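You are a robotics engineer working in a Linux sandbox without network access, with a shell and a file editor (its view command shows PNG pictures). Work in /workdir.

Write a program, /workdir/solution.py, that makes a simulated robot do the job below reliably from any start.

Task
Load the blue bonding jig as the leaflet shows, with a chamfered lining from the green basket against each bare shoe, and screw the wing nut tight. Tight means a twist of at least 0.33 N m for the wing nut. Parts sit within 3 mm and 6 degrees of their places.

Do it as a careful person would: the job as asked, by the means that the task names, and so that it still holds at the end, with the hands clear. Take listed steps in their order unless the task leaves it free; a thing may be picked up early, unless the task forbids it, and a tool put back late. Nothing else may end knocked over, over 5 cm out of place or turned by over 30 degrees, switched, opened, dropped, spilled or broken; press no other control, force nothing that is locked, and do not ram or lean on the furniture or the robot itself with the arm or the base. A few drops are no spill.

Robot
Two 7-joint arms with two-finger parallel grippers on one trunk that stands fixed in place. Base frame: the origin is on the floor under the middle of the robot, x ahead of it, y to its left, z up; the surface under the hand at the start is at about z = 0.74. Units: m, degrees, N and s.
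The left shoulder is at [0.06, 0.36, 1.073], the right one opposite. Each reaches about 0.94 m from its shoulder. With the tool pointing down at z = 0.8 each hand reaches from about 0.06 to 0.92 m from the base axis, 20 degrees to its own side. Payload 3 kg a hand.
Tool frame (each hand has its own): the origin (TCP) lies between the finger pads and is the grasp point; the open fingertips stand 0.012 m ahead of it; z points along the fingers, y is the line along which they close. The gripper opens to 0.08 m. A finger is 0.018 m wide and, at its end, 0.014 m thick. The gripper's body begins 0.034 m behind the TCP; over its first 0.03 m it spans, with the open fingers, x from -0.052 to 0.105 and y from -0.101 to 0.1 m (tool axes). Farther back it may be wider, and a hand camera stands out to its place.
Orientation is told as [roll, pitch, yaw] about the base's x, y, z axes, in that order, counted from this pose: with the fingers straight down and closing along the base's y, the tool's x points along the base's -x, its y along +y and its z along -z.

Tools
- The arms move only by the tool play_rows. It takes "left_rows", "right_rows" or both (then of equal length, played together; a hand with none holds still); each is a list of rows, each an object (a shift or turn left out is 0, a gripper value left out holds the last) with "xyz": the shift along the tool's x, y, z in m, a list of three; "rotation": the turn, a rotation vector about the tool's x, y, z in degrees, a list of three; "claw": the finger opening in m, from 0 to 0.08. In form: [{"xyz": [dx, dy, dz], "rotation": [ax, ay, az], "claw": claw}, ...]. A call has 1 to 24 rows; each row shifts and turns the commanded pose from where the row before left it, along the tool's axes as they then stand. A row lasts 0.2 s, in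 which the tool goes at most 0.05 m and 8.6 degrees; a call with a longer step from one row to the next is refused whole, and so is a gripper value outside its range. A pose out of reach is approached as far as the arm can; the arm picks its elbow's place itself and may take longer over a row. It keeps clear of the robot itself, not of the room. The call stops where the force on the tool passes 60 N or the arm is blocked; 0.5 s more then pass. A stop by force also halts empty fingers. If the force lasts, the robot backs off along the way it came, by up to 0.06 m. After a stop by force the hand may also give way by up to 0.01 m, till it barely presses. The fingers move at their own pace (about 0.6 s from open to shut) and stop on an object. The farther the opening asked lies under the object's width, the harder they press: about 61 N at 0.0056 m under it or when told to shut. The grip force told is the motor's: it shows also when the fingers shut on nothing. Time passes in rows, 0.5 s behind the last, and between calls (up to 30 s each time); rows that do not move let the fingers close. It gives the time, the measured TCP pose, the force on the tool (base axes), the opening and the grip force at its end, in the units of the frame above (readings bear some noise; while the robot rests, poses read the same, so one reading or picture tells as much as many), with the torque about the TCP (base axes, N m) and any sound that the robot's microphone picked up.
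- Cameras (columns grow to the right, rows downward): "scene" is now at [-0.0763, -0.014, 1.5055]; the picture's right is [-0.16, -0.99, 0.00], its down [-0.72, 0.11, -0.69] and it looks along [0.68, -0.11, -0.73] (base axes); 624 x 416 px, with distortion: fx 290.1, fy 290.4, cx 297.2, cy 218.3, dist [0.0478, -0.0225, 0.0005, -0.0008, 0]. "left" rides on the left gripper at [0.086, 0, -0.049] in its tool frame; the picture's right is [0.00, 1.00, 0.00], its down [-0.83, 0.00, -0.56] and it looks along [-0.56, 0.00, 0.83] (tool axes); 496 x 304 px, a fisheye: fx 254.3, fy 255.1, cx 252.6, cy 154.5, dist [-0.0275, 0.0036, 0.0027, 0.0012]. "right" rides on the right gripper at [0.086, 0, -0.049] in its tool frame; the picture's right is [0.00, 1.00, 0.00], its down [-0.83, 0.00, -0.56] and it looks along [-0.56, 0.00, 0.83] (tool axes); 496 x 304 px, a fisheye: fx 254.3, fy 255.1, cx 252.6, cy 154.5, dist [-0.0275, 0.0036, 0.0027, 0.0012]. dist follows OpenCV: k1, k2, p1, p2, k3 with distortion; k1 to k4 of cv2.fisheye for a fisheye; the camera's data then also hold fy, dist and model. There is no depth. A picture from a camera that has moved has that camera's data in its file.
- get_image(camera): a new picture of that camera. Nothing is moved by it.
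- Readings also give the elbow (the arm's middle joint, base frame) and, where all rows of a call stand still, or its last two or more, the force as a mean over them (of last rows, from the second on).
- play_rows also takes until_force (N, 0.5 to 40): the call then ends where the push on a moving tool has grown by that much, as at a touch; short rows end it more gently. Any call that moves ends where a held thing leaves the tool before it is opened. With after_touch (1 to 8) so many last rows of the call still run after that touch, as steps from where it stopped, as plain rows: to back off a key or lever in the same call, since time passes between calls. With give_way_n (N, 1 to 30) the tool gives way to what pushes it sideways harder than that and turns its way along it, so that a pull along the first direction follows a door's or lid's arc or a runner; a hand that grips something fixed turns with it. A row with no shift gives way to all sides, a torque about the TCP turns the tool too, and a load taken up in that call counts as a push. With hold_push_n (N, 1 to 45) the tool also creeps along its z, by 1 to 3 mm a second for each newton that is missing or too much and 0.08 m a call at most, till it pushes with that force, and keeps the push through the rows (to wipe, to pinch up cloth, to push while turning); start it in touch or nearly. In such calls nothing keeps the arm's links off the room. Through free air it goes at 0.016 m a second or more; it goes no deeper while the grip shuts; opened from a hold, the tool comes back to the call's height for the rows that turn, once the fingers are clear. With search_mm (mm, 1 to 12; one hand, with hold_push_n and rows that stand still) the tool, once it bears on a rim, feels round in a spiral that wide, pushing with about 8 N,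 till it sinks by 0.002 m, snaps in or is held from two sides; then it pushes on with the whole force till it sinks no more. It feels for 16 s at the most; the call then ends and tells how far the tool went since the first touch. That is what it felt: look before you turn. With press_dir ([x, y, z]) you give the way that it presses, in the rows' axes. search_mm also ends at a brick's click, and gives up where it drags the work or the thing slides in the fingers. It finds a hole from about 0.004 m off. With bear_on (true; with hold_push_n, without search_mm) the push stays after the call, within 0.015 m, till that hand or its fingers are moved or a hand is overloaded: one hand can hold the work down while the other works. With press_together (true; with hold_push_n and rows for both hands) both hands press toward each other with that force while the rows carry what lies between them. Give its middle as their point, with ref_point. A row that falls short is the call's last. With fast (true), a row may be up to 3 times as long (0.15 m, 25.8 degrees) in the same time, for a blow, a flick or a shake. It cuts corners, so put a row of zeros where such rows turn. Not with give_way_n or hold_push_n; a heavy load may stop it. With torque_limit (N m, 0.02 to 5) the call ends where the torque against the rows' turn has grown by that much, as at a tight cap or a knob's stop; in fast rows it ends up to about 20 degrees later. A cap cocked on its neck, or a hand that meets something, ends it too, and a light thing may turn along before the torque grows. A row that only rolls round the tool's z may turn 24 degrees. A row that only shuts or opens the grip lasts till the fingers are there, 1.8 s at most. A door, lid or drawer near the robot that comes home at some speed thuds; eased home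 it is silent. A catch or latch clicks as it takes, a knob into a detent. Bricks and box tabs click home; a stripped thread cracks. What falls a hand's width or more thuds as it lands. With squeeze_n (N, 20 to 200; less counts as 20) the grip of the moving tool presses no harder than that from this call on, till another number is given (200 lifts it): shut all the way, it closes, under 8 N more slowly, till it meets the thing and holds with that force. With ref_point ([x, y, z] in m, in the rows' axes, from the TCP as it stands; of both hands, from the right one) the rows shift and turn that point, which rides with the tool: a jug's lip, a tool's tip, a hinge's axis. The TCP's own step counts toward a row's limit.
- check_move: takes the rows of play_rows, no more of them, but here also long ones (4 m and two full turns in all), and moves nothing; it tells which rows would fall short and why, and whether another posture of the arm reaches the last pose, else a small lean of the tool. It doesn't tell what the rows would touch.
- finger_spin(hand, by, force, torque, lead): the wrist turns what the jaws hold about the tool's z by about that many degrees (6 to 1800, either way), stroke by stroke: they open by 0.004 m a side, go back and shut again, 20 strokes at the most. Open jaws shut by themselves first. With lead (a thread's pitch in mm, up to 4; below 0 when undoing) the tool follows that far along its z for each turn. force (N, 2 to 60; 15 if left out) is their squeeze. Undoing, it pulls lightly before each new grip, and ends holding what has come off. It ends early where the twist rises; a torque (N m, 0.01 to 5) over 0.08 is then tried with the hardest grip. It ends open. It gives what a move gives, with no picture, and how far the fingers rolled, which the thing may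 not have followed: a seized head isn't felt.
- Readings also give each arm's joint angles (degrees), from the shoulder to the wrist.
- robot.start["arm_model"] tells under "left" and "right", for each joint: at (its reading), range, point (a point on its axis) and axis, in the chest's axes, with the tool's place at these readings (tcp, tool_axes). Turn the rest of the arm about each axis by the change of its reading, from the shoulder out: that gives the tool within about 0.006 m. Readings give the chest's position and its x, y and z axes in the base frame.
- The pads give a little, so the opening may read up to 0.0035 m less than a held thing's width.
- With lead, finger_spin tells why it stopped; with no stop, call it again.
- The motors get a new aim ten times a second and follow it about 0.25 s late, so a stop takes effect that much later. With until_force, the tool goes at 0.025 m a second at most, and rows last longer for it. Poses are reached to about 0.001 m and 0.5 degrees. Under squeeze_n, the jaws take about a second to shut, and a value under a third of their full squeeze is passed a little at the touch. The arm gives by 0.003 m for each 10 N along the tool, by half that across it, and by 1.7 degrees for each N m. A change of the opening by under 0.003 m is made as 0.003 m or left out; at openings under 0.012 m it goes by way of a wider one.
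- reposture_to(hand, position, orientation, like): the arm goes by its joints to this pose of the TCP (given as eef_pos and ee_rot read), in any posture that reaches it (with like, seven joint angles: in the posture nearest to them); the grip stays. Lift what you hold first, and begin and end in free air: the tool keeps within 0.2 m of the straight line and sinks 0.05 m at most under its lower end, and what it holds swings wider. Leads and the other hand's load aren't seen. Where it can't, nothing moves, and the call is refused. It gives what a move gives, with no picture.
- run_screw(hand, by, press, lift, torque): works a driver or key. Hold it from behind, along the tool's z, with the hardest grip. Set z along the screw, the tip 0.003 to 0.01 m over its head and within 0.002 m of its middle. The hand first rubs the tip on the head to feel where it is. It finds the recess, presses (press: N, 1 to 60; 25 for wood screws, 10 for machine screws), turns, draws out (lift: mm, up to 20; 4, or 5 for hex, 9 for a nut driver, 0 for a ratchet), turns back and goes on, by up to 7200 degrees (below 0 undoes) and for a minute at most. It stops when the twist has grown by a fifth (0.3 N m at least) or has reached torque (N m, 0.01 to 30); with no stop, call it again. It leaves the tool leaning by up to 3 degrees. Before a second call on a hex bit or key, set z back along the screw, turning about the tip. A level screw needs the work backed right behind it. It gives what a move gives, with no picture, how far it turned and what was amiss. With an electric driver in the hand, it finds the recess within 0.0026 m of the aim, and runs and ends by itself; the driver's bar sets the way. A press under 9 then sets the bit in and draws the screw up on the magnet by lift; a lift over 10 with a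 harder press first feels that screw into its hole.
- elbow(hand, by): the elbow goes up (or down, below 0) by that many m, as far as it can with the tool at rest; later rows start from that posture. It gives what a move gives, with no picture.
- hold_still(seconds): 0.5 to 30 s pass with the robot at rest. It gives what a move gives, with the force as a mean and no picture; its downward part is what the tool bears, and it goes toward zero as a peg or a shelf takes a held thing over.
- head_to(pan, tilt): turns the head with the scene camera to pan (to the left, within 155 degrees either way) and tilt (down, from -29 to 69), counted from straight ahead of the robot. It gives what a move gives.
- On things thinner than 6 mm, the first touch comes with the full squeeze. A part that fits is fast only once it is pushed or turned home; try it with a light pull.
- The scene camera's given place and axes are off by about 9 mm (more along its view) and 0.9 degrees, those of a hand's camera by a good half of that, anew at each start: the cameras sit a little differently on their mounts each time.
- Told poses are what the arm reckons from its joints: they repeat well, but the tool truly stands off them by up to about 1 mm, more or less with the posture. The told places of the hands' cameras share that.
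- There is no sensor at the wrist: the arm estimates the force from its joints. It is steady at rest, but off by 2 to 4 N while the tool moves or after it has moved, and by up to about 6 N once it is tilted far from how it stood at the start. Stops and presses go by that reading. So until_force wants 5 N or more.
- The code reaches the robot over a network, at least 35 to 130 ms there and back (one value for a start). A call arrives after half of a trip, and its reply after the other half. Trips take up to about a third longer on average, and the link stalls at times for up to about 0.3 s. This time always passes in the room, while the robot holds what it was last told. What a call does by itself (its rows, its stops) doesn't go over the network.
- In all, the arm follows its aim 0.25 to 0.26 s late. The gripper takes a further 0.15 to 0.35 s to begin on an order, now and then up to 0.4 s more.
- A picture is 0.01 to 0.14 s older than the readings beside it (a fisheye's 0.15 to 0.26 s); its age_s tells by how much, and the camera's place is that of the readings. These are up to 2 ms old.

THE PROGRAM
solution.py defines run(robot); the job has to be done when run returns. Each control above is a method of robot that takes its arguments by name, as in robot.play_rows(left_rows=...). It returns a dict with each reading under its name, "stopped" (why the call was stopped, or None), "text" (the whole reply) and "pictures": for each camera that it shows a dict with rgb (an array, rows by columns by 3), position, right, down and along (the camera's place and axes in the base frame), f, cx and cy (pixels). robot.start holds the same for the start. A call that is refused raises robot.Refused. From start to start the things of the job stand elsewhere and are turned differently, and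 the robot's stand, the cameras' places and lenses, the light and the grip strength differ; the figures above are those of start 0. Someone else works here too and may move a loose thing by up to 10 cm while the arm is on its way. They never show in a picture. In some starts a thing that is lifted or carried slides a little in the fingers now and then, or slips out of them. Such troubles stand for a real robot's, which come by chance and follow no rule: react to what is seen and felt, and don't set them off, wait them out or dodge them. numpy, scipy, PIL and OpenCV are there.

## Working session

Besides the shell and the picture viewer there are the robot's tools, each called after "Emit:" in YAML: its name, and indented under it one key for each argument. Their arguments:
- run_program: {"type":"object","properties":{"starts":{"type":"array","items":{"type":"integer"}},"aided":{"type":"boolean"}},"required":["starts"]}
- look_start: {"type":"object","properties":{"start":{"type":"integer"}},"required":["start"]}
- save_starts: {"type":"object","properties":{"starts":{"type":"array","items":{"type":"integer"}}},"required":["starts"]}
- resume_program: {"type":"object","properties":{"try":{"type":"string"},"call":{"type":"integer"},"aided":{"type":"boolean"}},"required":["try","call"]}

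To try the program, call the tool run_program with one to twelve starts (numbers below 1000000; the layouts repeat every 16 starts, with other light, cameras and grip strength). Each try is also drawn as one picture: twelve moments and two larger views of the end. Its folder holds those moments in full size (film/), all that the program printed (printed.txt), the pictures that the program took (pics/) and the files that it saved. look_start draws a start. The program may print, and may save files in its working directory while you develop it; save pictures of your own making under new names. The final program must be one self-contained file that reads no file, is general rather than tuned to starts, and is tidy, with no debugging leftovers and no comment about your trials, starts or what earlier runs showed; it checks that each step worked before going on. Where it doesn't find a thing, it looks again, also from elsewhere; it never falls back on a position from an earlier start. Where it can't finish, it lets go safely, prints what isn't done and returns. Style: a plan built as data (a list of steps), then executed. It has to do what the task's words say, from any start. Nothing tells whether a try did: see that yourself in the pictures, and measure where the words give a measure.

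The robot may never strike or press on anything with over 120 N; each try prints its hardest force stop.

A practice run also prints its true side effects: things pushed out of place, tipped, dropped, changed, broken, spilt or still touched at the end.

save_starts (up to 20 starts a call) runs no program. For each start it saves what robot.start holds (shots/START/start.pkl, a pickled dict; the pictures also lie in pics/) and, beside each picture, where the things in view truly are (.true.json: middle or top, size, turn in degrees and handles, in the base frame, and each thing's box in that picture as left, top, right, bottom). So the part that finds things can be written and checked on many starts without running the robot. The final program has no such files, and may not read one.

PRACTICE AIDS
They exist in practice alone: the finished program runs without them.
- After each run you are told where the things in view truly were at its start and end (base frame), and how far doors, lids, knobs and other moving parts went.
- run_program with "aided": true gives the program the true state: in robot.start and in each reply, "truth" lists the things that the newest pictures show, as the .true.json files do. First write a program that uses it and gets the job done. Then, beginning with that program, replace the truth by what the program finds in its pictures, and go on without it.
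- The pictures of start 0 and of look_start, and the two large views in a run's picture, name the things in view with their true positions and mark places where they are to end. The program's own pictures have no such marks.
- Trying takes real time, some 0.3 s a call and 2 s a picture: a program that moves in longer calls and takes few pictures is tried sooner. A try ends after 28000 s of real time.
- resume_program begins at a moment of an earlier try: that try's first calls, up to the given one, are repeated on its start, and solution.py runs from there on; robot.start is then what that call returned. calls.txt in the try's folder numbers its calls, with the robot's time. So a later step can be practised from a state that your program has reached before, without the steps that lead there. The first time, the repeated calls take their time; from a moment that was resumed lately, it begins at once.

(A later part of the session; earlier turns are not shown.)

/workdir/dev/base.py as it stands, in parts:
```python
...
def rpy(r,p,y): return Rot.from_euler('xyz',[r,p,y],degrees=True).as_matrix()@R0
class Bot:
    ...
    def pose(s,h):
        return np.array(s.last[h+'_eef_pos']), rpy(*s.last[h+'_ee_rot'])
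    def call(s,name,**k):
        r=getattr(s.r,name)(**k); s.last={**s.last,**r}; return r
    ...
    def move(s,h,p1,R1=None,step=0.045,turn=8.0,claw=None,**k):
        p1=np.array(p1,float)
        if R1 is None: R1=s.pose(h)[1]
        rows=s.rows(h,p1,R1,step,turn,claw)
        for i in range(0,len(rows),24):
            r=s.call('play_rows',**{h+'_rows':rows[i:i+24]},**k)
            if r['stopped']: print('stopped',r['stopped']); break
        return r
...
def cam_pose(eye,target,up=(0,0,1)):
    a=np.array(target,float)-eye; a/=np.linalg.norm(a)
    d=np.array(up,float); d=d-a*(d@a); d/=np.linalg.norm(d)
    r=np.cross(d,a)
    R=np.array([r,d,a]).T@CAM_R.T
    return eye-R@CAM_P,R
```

Emit:
run_program:
  starts: [0]
  aided: true

```text
start 0: the program ran to its end; ended at 16 s after 15 calls; force stops 0; side effects: none; picture: runs/005_start0/film.png
truly, at the start (base frame, m): clamp ring middle [0.894, -0.17, 0.747], turned -131.0 degrees; spreader cone middle [0.707, 0.011, 0.754], turned -70.0 degrees; chamfered lining middle [0.475, 0.066, 0.753], turned 30.0 degrees; bare clutch shoe middle [0.585, -0.26, 0.75], turned 168.0 degrees; chamfered lining middle [0.514, 0.107, 0.753], turned 37.0 degrees; bare clutch shoe middle [0.658, -0.307, 0.75], turned -68.0 degrees; chamfered lining middle [0.565, 0.13, 0.753], turned 44.0 degrees; bare clutch shoe middle [0.756, -0.259, 0.75], turned -137.0 degrees; thick washer middle [0.52, -0.146, 0.754], turned 112.0 degrees; wing nut middle [0.769, -0.09, 0.751], turned 95.0 degrees; washer rest middle [0.52, -0.146, 0.746], turned -68.0 degrees; green basket middle [0.518, 0.103, 0.778], turned 36.0 degrees; leaflet middle [0.934, 0.132, 0.873], turned -46.0 degrees; red-taped bundle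 middle [0.88, -0.347, 0.75], turned -59.0 degrees
truly, at the end (base frame, m): clamp ring middle [0.894, -0.17, 0.747], turned -131.0 degrees; spreader cone middle [0.707, 0.011, 0.754], turned -70.0 degrees; chamfered lining middle [0.475, 0.066, 0.753], turned 30.0 degrees; bare clutch shoe middle [0.585, -0.26, 0.75], turned 168.0 degrees; chamfered lining middle [0.514, 0.107, 0.753], turned 37.0 degrees; bare clutch shoe middle [0.658, -0.307, 0.75], turned -68.0 degrees; chamfered lining middle [0.565, 0.13, 0.753], turned 44.0 degrees; bare clutch shoe middle [0.756, -0.259, 0.75], turned -137.0 degrees; thick washer middle [0.52, -0.146, 0.754], turned 112.0 degrees; wing nut middle [0.769, -0.09, 0.751], turned 95.0 degrees; leaflet middle [0.934, 0.132, 0.873], turned -46.0 degrees; green basket middle [0.518, 0.103, 0.778], turned 36.0 degrees
['clamp ring', 'spreader cone', 'chamfered lining', 'bare clutch shoe', 'chamfered lining', 'bare clutch shoe', 'chamfered lining', 'bare clutch shoe', 'thick washer', 'wing nut', 'washer rest', 'green basket', 'leaflet', 'red-taped bundle']
{'name': 'leaflet', 'centre': [0.934, 0.132, 0.873], 'size': [0.42, 0.193, 0.265], 'yaw': -46.0, 'tilt': 0, 'foot_top_z': [0.74, 1.005]}
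[0.8094548  0.0117281  1.02310233] [0.8078, 0.012, 1.0231] [-0.4, -26.0, 44.0] []
taken
[0.82866346 0.19709732 1.0165312 ] [0.8304, 0.1951, 1.0174] [0.3, -22.3, 44.0] []
taken
[0.91202247 0.11077654 1.0165312 ] [0.8684, 0.1569, 1.0169] [0.3, -22.3, 44.0] []
taken
[0.99538147 0.02445577 1.0165312 ] [0.868, 0.1565, 1.0176] [0.3, -22.3, 44.0] []
taken
[ 0.96802092 -0.00196601  0.9349635 ] [0.8688, 0.1547, 1.0156] [0.1, -22.4, 44.0] []
taken
[0.88466192 0.08435477 0.9349635 ] [0.868, 0.1519, 1.0126] [0.2, -22.4, 44.0] []
taken
[0.80130291 0.17067554 0.9349635 ] [0.8021, 0.17, 0.9339] [-0.2, -22.0, 44.1] []
taken
time: 15.6
left_eef_pos: [0.8021, 0.17, 0.9339]
left_ee_rot: [-0.2, -22.0, 44.1]
left_ft_force: [-2.5, -1.1, 0.2]
left_moment: [0.07, -0.16, 0.04]
left_grip_width: 0.08
left_grasp_force: 0.0
left_joint angles: [36.8, 45.1, -25.7, 80.6, -2.2, 47.0, 65.0]
left_elbow: [0.303, 0.2233, 1.2429]
right_eef_pos: [0.4497, -0.45, 1.1001]
right_ee_rot: [0.0, 0.2, 0.1]
right_ft_force: [0.6, 0.0, -1.1]
right_moment: [-0.05, 0.07, 0.07]
right_grip_width: 0.08
right_grasp_force: 0.1
right_joint angles: [-3.7, -27.5, -8.3, 141.7, -4.3, 65.8, -9.4]
right_elbow: [-0.0139, -0.3672, 1.3907]
left joints allow a turn about the tool's z of: [290.0, -70.0]
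chest position: [-0.0001, 0.0, 1.0729]
chest axes: [[1.0, 0.0, 0.0001], [0.0, 1.0, 0.0], [-0.0001, 0.0, 1.0]]
head pan, tilt: [-9.0, 46.6]
```

```bash
cd /workdir; ls runs/005_start0 runs/005_start0/pics; cat runs/005_start0/calls.txt | cut -c1-200; python3 -c "
import cv2,glob,numpy as np
f=sorted(glob.glob('runs/005_start0/pics/*left.png'))
print(f)
ims=[cv2.resize(cv2.imread(x)[::-1,::-1],None,fx=2,fy=2,interpolation=cv2.INTER_CUBIC) for x in f]
cv2.imwrite('v/a.png',np.vstack([np.hstack([ims[-7],ims[-6]]),np.hstack([ims[-5],ims[-1]])]))
"
```

```text
runs/005_start0:
calls.txt
film
film.png
pics
printed.txt
solution.py

runs/005_start0/pics:
000_left.json
000_left.png
000_right.json
000_right.png
000_scene.json
000_scene.png
004_left.json
004_left.png
006_left.json
006_left.png
008_left.json
008_left.png
011_left.json
011_left.png
013_left.json
013_left.png
015_left.json
015_left.png
017_left.json
017_left.png
1 1.6 s play_rows
2 5.5 s play_rows
3 5.6 s get_image
4 8.1 s play_rows
5 8.2 s get_image
6 10.2 s play_rows
7 10.3 s get_image
8 11.3 s play_rows
9 11.4 s get_image
10 12.2 s play_rows
11 12.4 s get_image
12 13.2 s play_rows
13 13.3 s get_image
14 15.6 s play_rows
15 15.7 s get_image
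['runs/005_start0/pics/000_left.png', 'runs/005_start0/pics/004_left.png', 'runs/005_start0/pics/006_left.png', 'runs/005_start0/pics/008_left.png', 'runs/005_start0/pics/011_left.png', 'runs/005_start0/pics/013_left.png', 'runs/005_start0/pics/015_left.png', 'runs/005_start0/pics/017_left.png']
```

View /workdir/v/a.png

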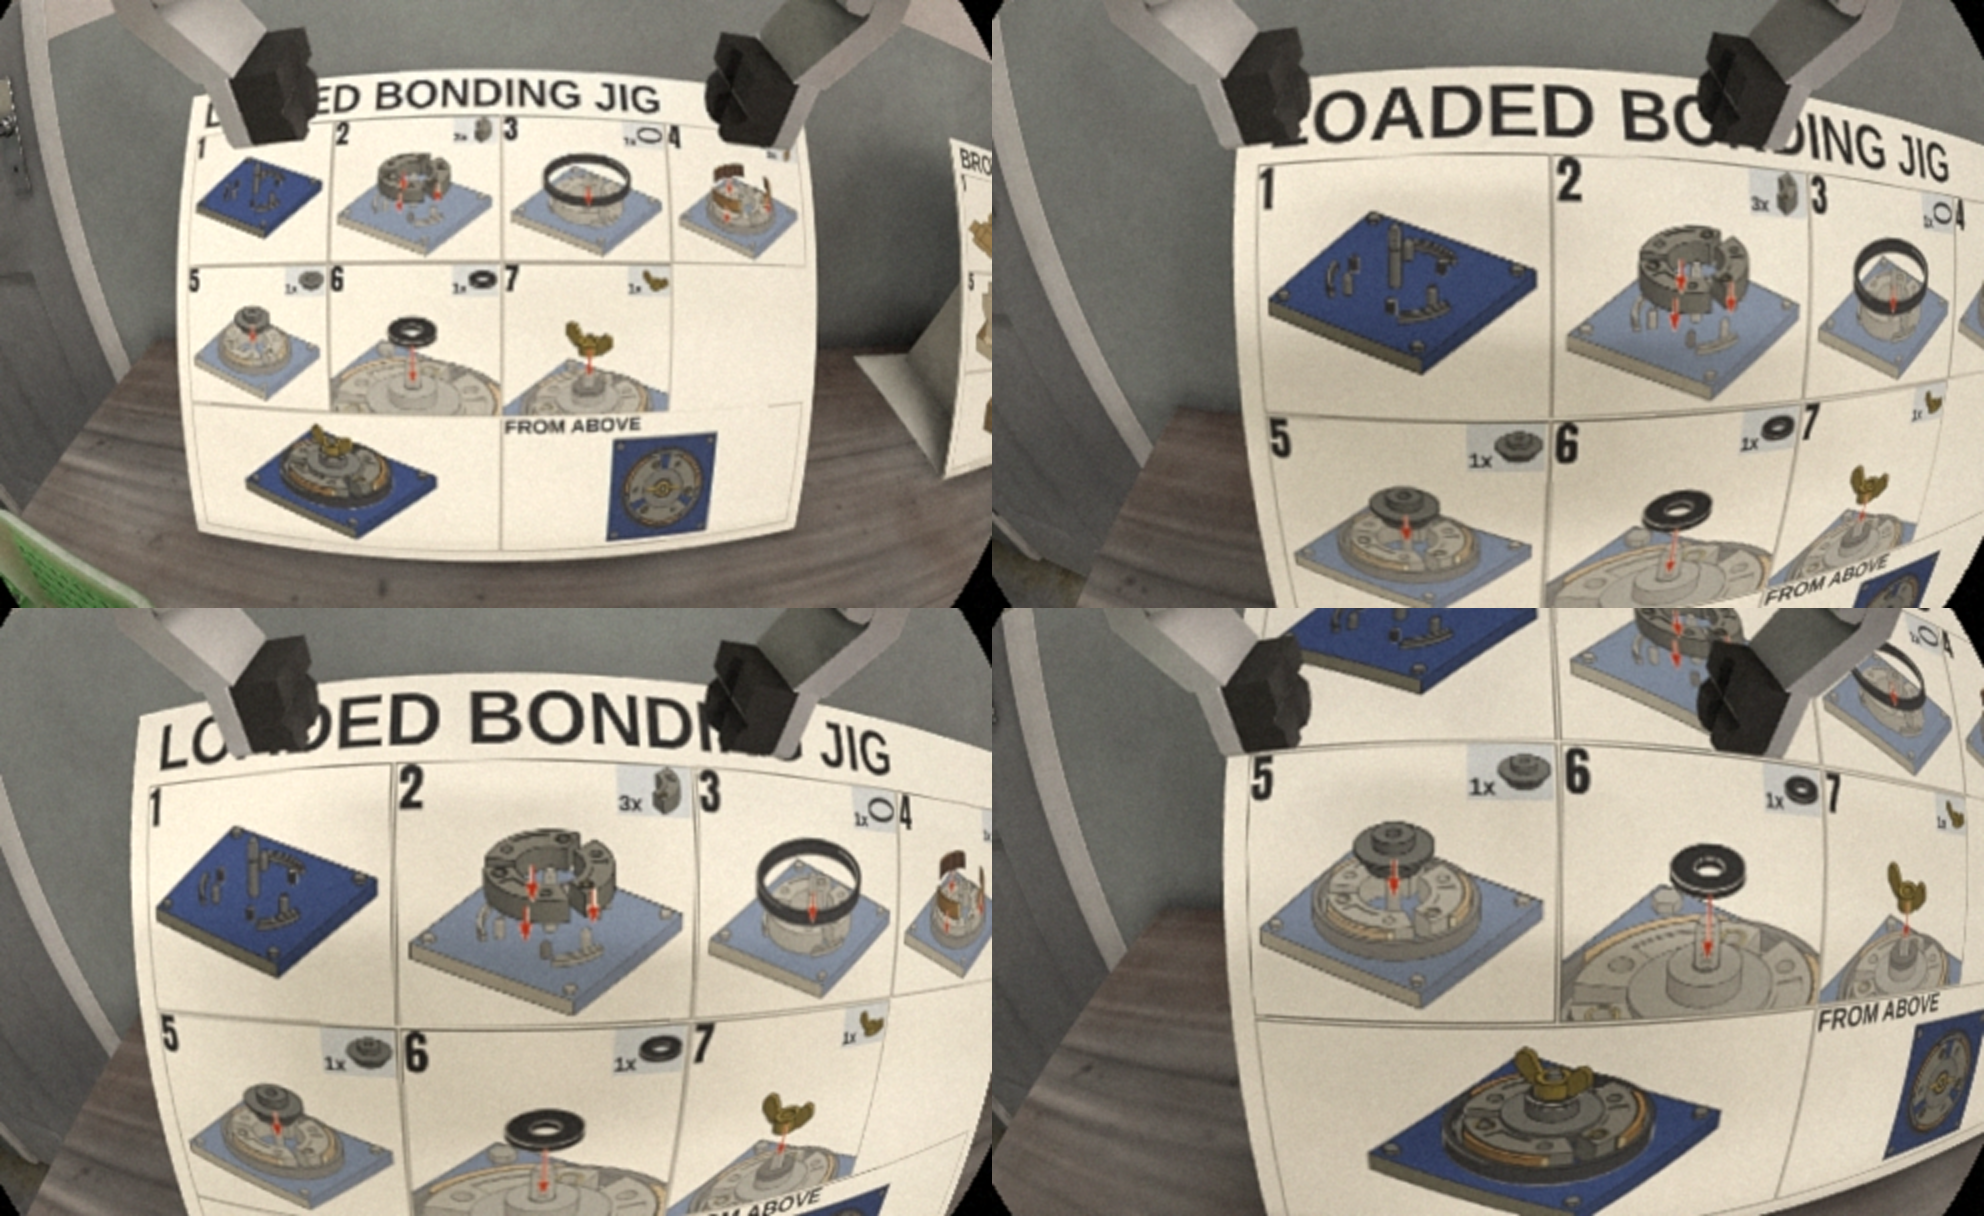

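```bash
cd /workdir; python3 -c "
import json,pickle
for s in range(16):
    for c in ('scene','left','right'):
        L=[x for x in json.load(open(f'shots/{s}/pics/000_{c}.true.json'))['things'] if x['name']=='leaflet']
        if L: print(s,[(x['centre'],x['yaw']) for x in L]); break
"
python3 -c "
import cv2,numpy as np
ims=[cv2.imread(f'/workdir/shots/{s}/pics/000_scene.png') for s in (3,4)]
cv2.imwrite('v/a.png',cv2.resize(np.hstack(ims),None,fx=1.5,fy=1.5,interpolation=cv2.INTER_CUBIC))"
```

```text
0 [([0.934, 0.132, 0.873], -46.0)]
1 [([0.862, 0.307, 0.876], -27.0)]
2 [([0.84, 0.146, 0.871], -91.0)]
3 [([0.851, 0.004, 0.873], -87.0)]
4 [([0.828, 0.109, 0.88], -79.0)]
6 [([0.89, 0.274, 0.866], -51.0)]
7 [([0.918, 0.208, 0.865], -40.0)]
8 [([0.8, 0.264, 0.876], -38.0)]
14 [([0.811, 0.084, 0.874], -94.0)]
15 [([0.822, 0.319, 0.874], -41.0)]
```

View /workdir/v/a.png

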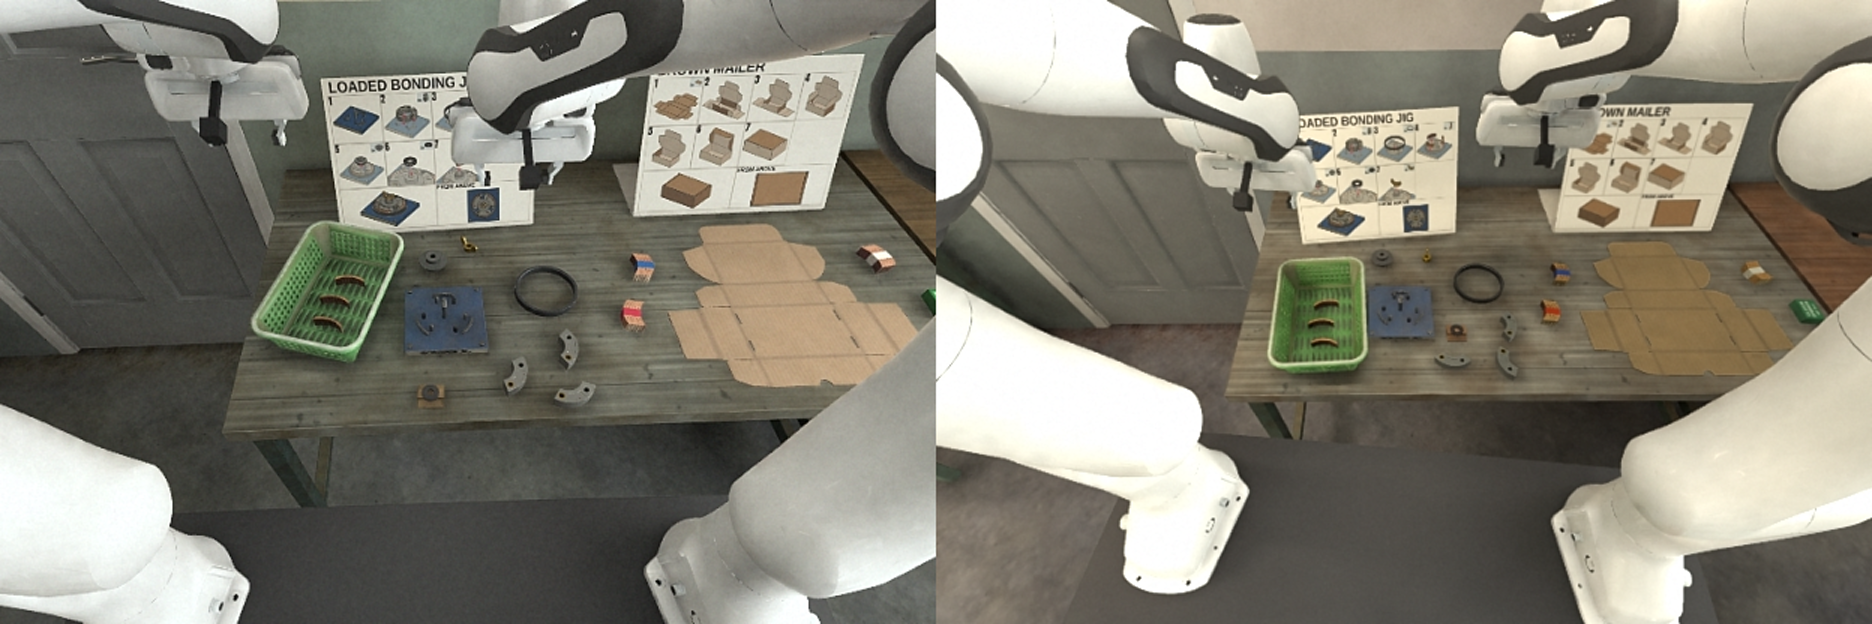

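```bash
cd /workdir; cat >> dev/base.py <<'EOF'
class View:
    def __init__(s,pic):
        s.rgb=pic['rgb']; s.p=np.array(pic['position'],float)
        M=np.array([pic['right'],pic['down'],pic['along']],float).T
        U,_,Vt=np.linalg.svd(M); s.R=U@Vt
        s.K=np.array([[pic['f'],0,pic['cx']],[0,pic.get('fy',pic['f']),pic['cy']],[0,0,1.]])
        s.D=np.array(pic['dist'],float); s.fish=pic['model']=='fisheye'
    def project(s,P):
        P=np.asarray(P,float); c=(P.reshape(-1,3)-s.p)@s.R
        if s.fish:
            r=np.hypot(c[:,0],c[:,1])+1e-12; t=np.arctan2(r,c[:,2]); t2=t*t
            k=t*(1+t2*(s.D[0]+t2*(s.D[1]+t2*(s.D[2]+t2*s.D[3]))))/r
            xy=c[:,:2]*k[:,None]
            uv=xy*[s.K[0,0],s.K[1,1]]+s.K[:2,2]
        else:
            uv=cv2.projectPoints(c,np.zeros(3),np.zeros(3),s.K,s.D)[0][:,0]
        return uv.reshape(P.shape[:-1]+(2,))
    def rays(s,uv):
        uv=np.asarray(uv,float).reshape(-1,1,2)
        n=(cv2.fisheye.undistortPoints(uv,s.K,s.D) if s.fish else cv2.undistortPoints(uv,s.K,s.D))[:,0]
        d=np.c_[n,np.ones(len(n))]@s.R.T
        return d/np.linalg.norm(d,axis=1)[:,None]
    def on_plane(s,uv,z):
        d=s.rays(uv); return s.p+d*((z-s.p[2])/d[:,2])[:,None]
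def look_pose(target,dist,yaw,elev=90):
    """camera looks at target from dist; heading yaw; elevation angle elev"""
    h=np.array([np.cos(np.radians(yaw)),np.sin(np.radians(yaw)),0]); e=np.radians(elev)
    a=h*np.cos(e)-np.array([0,0,np.sin(e)])
    return cam_pose(np.array(target)-a*dist,target,up=h+np.array([0,0,1.]))
EOF
cat > dev/t1.py <<'EOF'
def run(robot):
    b=Bot(robot)
    T={t['name']:t for t in robot.start['truth']}
    J=View(robot.start['pictures']['scene']).on_plane([297,212],0.752)[0]; print(J)
    L=T['leaflet']; print(L)
    c=np.array(L['centre']); yaw=np.radians(L['yaw'])
    u=np.array([np.cos(yaw),np.sin(yaw),0]); f=np.array([-u[1],u[0],0])
    n=-f*np.cos(np.radians(25))+np.array([0,0,np.sin(np.radians(25))])
    up=f*np.sin(np.radians(25))+np.array([0,0,np.cos(np.radians(25))])
    b.move('left',[0.45,0.45,1.1],rpy(0,0,0))
    def shot(tag,p,R,h='right'):
        r=b.move(h,p,R); print(tag,np.round(p,3),r[h+'_eef_pos'],r[h+'_ee_rot'])
        b.call('hold_still',seconds=0.5)
        b.shot(h)
    for du,dv,d in [(0.15,0.06,0.13),(0.09,-0.08,0.14),(-0.09,-0.08,0.14),(-0.05,0.07,0.13)]:
        t=c+du*u+dv*up
        p,R=cam_pose(t+n*d+np.array([0,0,0.03]),t)
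        shot('leaf',p,R)
    b.move('right',[0.55,0,0.98],rpy(0,0,0))
    for yaw,el,d in [(0,90,0.2),(0,90,0.145),(0,56,0.16),(60,56,0.16),(-60,56,0.16),(0,45,0.17)]:
        shot('jig',*look_pose(J,d,yaw,el))
    b.move('right',[0.55,0,0.92],rpy(0,0,0))
    for k in ['spreader cone','wing nut','clamp ring','bare clutch shoe','thick washer']:
        for yaw,el,d in [(0,90,0.13),(0,50,0.125)]:
            shot(k,*look_pose(T[k]['centre'],d+(0.04 if 'ring' in k else 0),yaw,el))
        b.move('right',b.pose('right')[0]+[0,0,0.08])
    b.move('right',[0.45,-0.45,1.0],rpy(0,0,0))
    b.move('left',[0.55,0.2,1.0],rpy(0,0,0))
    for yaw,el,d in [(-15,90,0.2),(-15,56,0.18),(-15,70,0.16)]:
        shot('lining',*look_pose([0.55,0.2,0.753],d,yaw,el),h='left')
EOF
cat dev/base.py dev/t1.py > solution.py
```

```text
(no output)
```

Emit:
run_program:
  starts: [3]
  aided: true

```text
start 3: the program ran to its end; ended at 89 s after 79 calls; force stops 0; side effects: none; picture: runs/006_start3/film.png
truly, at the start (base frame, m): clamp ring middle [0.567, -0.209, 0.748], turned 20.0 degrees; spreader cone middle [0.651, 0.012, 0.754], turned 90.0 degrees; chamfered lining middle [0.494, 0.206, 0.754], turned -22.0 degrees; bare clutch shoe middle [0.37, -0.128, 0.751], turned -116.0 degrees; chamfered lining middle [0.549, 0.201, 0.754], turned -15.0 degrees; bare clutch shoe middle [0.424, -0.227, 0.751], turned -97.0 degrees; chamfered lining middle [0.599, 0.176, 0.754], turned -8.0 degrees; bare clutch shoe middle [0.33, -0.221, 0.751], turned -162.0 degrees; thick washer middle [0.341, 0.02, 0.755], turned 89.0 degrees; wing nut middle [0.695, -0.064, 0.752], turned 39.0 degrees; green basket middle [0.55, 0.195, 0.779], turned -16.0 degrees; leaflet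 middle [0.851, 0.004, 0.873], turned -87.0 degrees; red-taped bundle middle [0.496, -0.36, 0.751], turned 79.0 degrees; washer rest middle [0.341, 0.02, 0.747], turned -91.0 degrees; blue-taped bundle middle [0.617, -0.41, 0.751], turned -99.0 degrees
truly, at the end (base frame, m): clamp ring middle [0.567, -0.209, 0.748], turned 20.0 degrees; spreader cone middle [0.651, 0.012, 0.754], turned 90.0 degrees; chamfered lining middle [0.494, 0.206, 0.754], turned -22.0 degrees; bare clutch shoe middle [0.37, -0.128, 0.751], turned -116.0 degrees; chamfered lining middle [0.549, 0.201, 0.754], turned -15.0 degrees; bare clutch shoe middle [0.424, -0.227, 0.751], turned -97.0 degrees; chamfered lining middle [0.599, 0.176, 0.754], turned -8.0 degrees; bare clutch shoe middle [0.33, -0.221, 0.751], turned -162.0 degrees; thick washer middle [0.341, 0.02, 0.755], turned 89.0 degrees; wing nut middle [0.695, -0.064, 0.752], turned 39.0 degrees; green basket middle [0.55, 0.195, 0.779], turned -16.0 degrees; brown mailer left inner wall middle [0.456, -0.461, 0.742], turned to 0.0 degrees (shut 90.0, open 0.0); brown mailer left wall top middle [0.457, -0.492, 0.742], turned to 0.0 degrees (shut 90.0, open 0.0); brown mailer left outer wall middle [0.457, -0.523, 0.742], turned to 0.0 degrees (shut 90.0, open 0.0); red-taped bundle middle [0.496, -0.36, 0.751], turned 79.0 degrees; brown mailer left front ear middle [0.371, -0.53, 0.742], turned to -0.0 degrees (shut 90.0, open 0.0)
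truly, parts that move: brown mailer left inner wall turns from 90 (shut) to 0 (open) degrees: 0 at the start, 0 to 0 on the way, 0 at the end; brown mailer left wall top turns from 90 (shut) to 0 (open) degrees: 0 at the start, 0 to 0 on the way, 0 at the end; brown mailer left back ear turns from 90 (shut) to 0 (open) degrees: 0 at the start, 0 to 0 on the way, 0 at the end; brown mailer left front ear turns from 90 (shut) to 0 (open) degrees: -0 at the start, -0 to -0 on the way, -0 at the end; brown mailer left outer wall turns from 90 (shut) to 0 (open) degrees: 0 at the start, 0 to 0 on the way, 0 at the end
[ 0.51257179 -0.01488978  0.752     ]
{'name': 'leaflet', 'centre': [0.851, 0.004, 0.873], 'size': [0.42, 0.193, 0.265], 'yaw': -87.0, 'tilt': 0, 'foot_top_z': [0.741, 1.006]}
leaf [ 0.864 -0.146  0.996] [0.8638, -0.1461, 0.9954] [-0.2, -19.7, 2.9]
leaf [ 0.793 -0.089  0.874] [0.7935, -0.0887, 0.8751] [0.2, -20.9, 3.0]
leaf [0.783 0.091 0.874] [0.7834, 0.091, 0.8739] [0.0, -20.7, 2.9]
leaf [0.858 0.054 1.005] [0.8091, 0.0752, 0.9224] [0.0, -20.4, 2.9]
jig [ 0.556 -0.015  0.863] [0.5554, -0.0154, 0.8629] [-0.2, 34.5, 0.1]
jig [ 0.556 -0.015  0.808] [0.5565, -0.0151, 0.8082] [-0.1, 34.4, -0.4]
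jig [ 0.509 -0.015  0.835] [0.5087, -0.0152, 0.8347] [0.0, 0.0, 0.1]
jig [ 0.511 -0.018  0.835] [0.5103, -0.018, 0.835] [-0.1, 0.2, 60.1]
jig [ 0.511 -0.012  0.835] [0.5103, -0.0116, 0.8361] [0.1, 0.2, -59.8]
jig [ 0.486 -0.015  0.84 ] [0.486, -0.0143, 0.8402] [-0.1, -10.7, 0.1]
spreader cone [0.695 0.012 0.795] [0.6687, 0.0106, 0.816] [0.1, 28.2, 0.3]
spreader cone [0.661 0.012 0.81 ] [0.662, 0.0119, 0.81] [0.2, -5.5, -0.1]
wing nut [ 0.739 -0.064  0.793] [0.7157, -0.0418, 0.8214] [-0.1, 22.3, 0.0]
wing nut [ 0.705 -0.064  0.808] [0.7053, -0.0635, 0.8076] [0.3, -5.7, -0.1]
clamp ring [ 0.611 -0.209  0.829] [0.6101, -0.2088, 0.8287] [0.1, 34.0, -0.1]
clamp ring [ 0.551 -0.209  0.834] [0.5515, -0.2091, 0.835] [-0.2, -5.8, -0.1]
bare clutch shoe [ 0.374 -0.221  0.792] [0.3728, -0.2205, 0.7923] [0.5, 34.5, 0.3]
bare clutch shoe [ 0.34  -0.221  0.807] [0.3408, -0.2212, 0.8056] [-0.4, -5.9, 0.0]
thick washer [0.385 0.02  0.796] [0.3853, 0.02, 0.7974] [0.1, 34.1, 0.1]
thick washer [0.351 0.02  0.811] [0.3505, 0.0205, 0.8093] [-0.1, -5.4, 0.0]
lining [0.592 0.189 0.864] [0.5925, 0.1874, 0.8636] [-0.1, 34.2, -15.1]
lining [0.536 0.204 0.853] [0.5352, 0.2034, 0.8532] [0.2, 0.2, -14.9]
lining [0.566 0.196 0.835] [0.5651, 0.1963, 0.8336] [-0.1, 14.2, -14.8]
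```

```bash
cd /workdir; cat > dev/mont.py <<'EOF'
import cv2,glob,numpy as np,sys
def mont(files,out,cols=2,scale=2,flip=True,crop=None):
    ims=[]
    for x in files:
        im=cv2.imread(x) if isinstance(x,str) else x
        if flip: im=im[::-1,::-1]
        if crop: im=im[crop[1]:crop[3],crop[0]:crop[2]]
        im=cv2.resize(im,None,fx=scale,fy=scale,interpolation=cv2.INTER_CUBIC)
        if isinstance(x,str): cv2.putText(im,x.split('/')[-1][:-4],(4,16),0,0.55,(0,255,255),1)
        ims.append(im)
    while len(ims)%cols: ims.append(ims[0]*0)
    cv2.imwrite(out,np.vstack([np.hstack(ims[i:i+cols]) for i in range(0,len(ims),cols)]))
EOF
python3 -c "
import sys; sys.path.insert(0,'dev')
from mont import *
f=sorted(glob.glob('runs/006_start3/pics/*t.png'))[2:]
print([x.split('/')[-1] for x in f])
mont(f[:3],'v/a.png',3,2.2,crop=(110,30,390,304)); mont(f[4:10],'v/b.png',3,2.1,crop=(90,0,400,304)); mont(f[10:20],'v/c.png',5,2,crop=(150,60,350,250)); mont(f[20:],'v/d.png',3,2.1,crop=(90,0,400,304))
"
```

```text
['004_right.png', '008_right.png', '012_right.png', '015_right.png', '020_right.png', '023_right.png', '027_right.png', '030_right.png', '034_right.png', '037_right.png', '042_right.png', '046_right.png', '050_right.png', '054_right.png', '059_right.png', '062_right.png', '067_right.png', '071_right.png', '076_right.png', '079_right.png', '087_left.png', '090_left.png', '094_left.png']
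```

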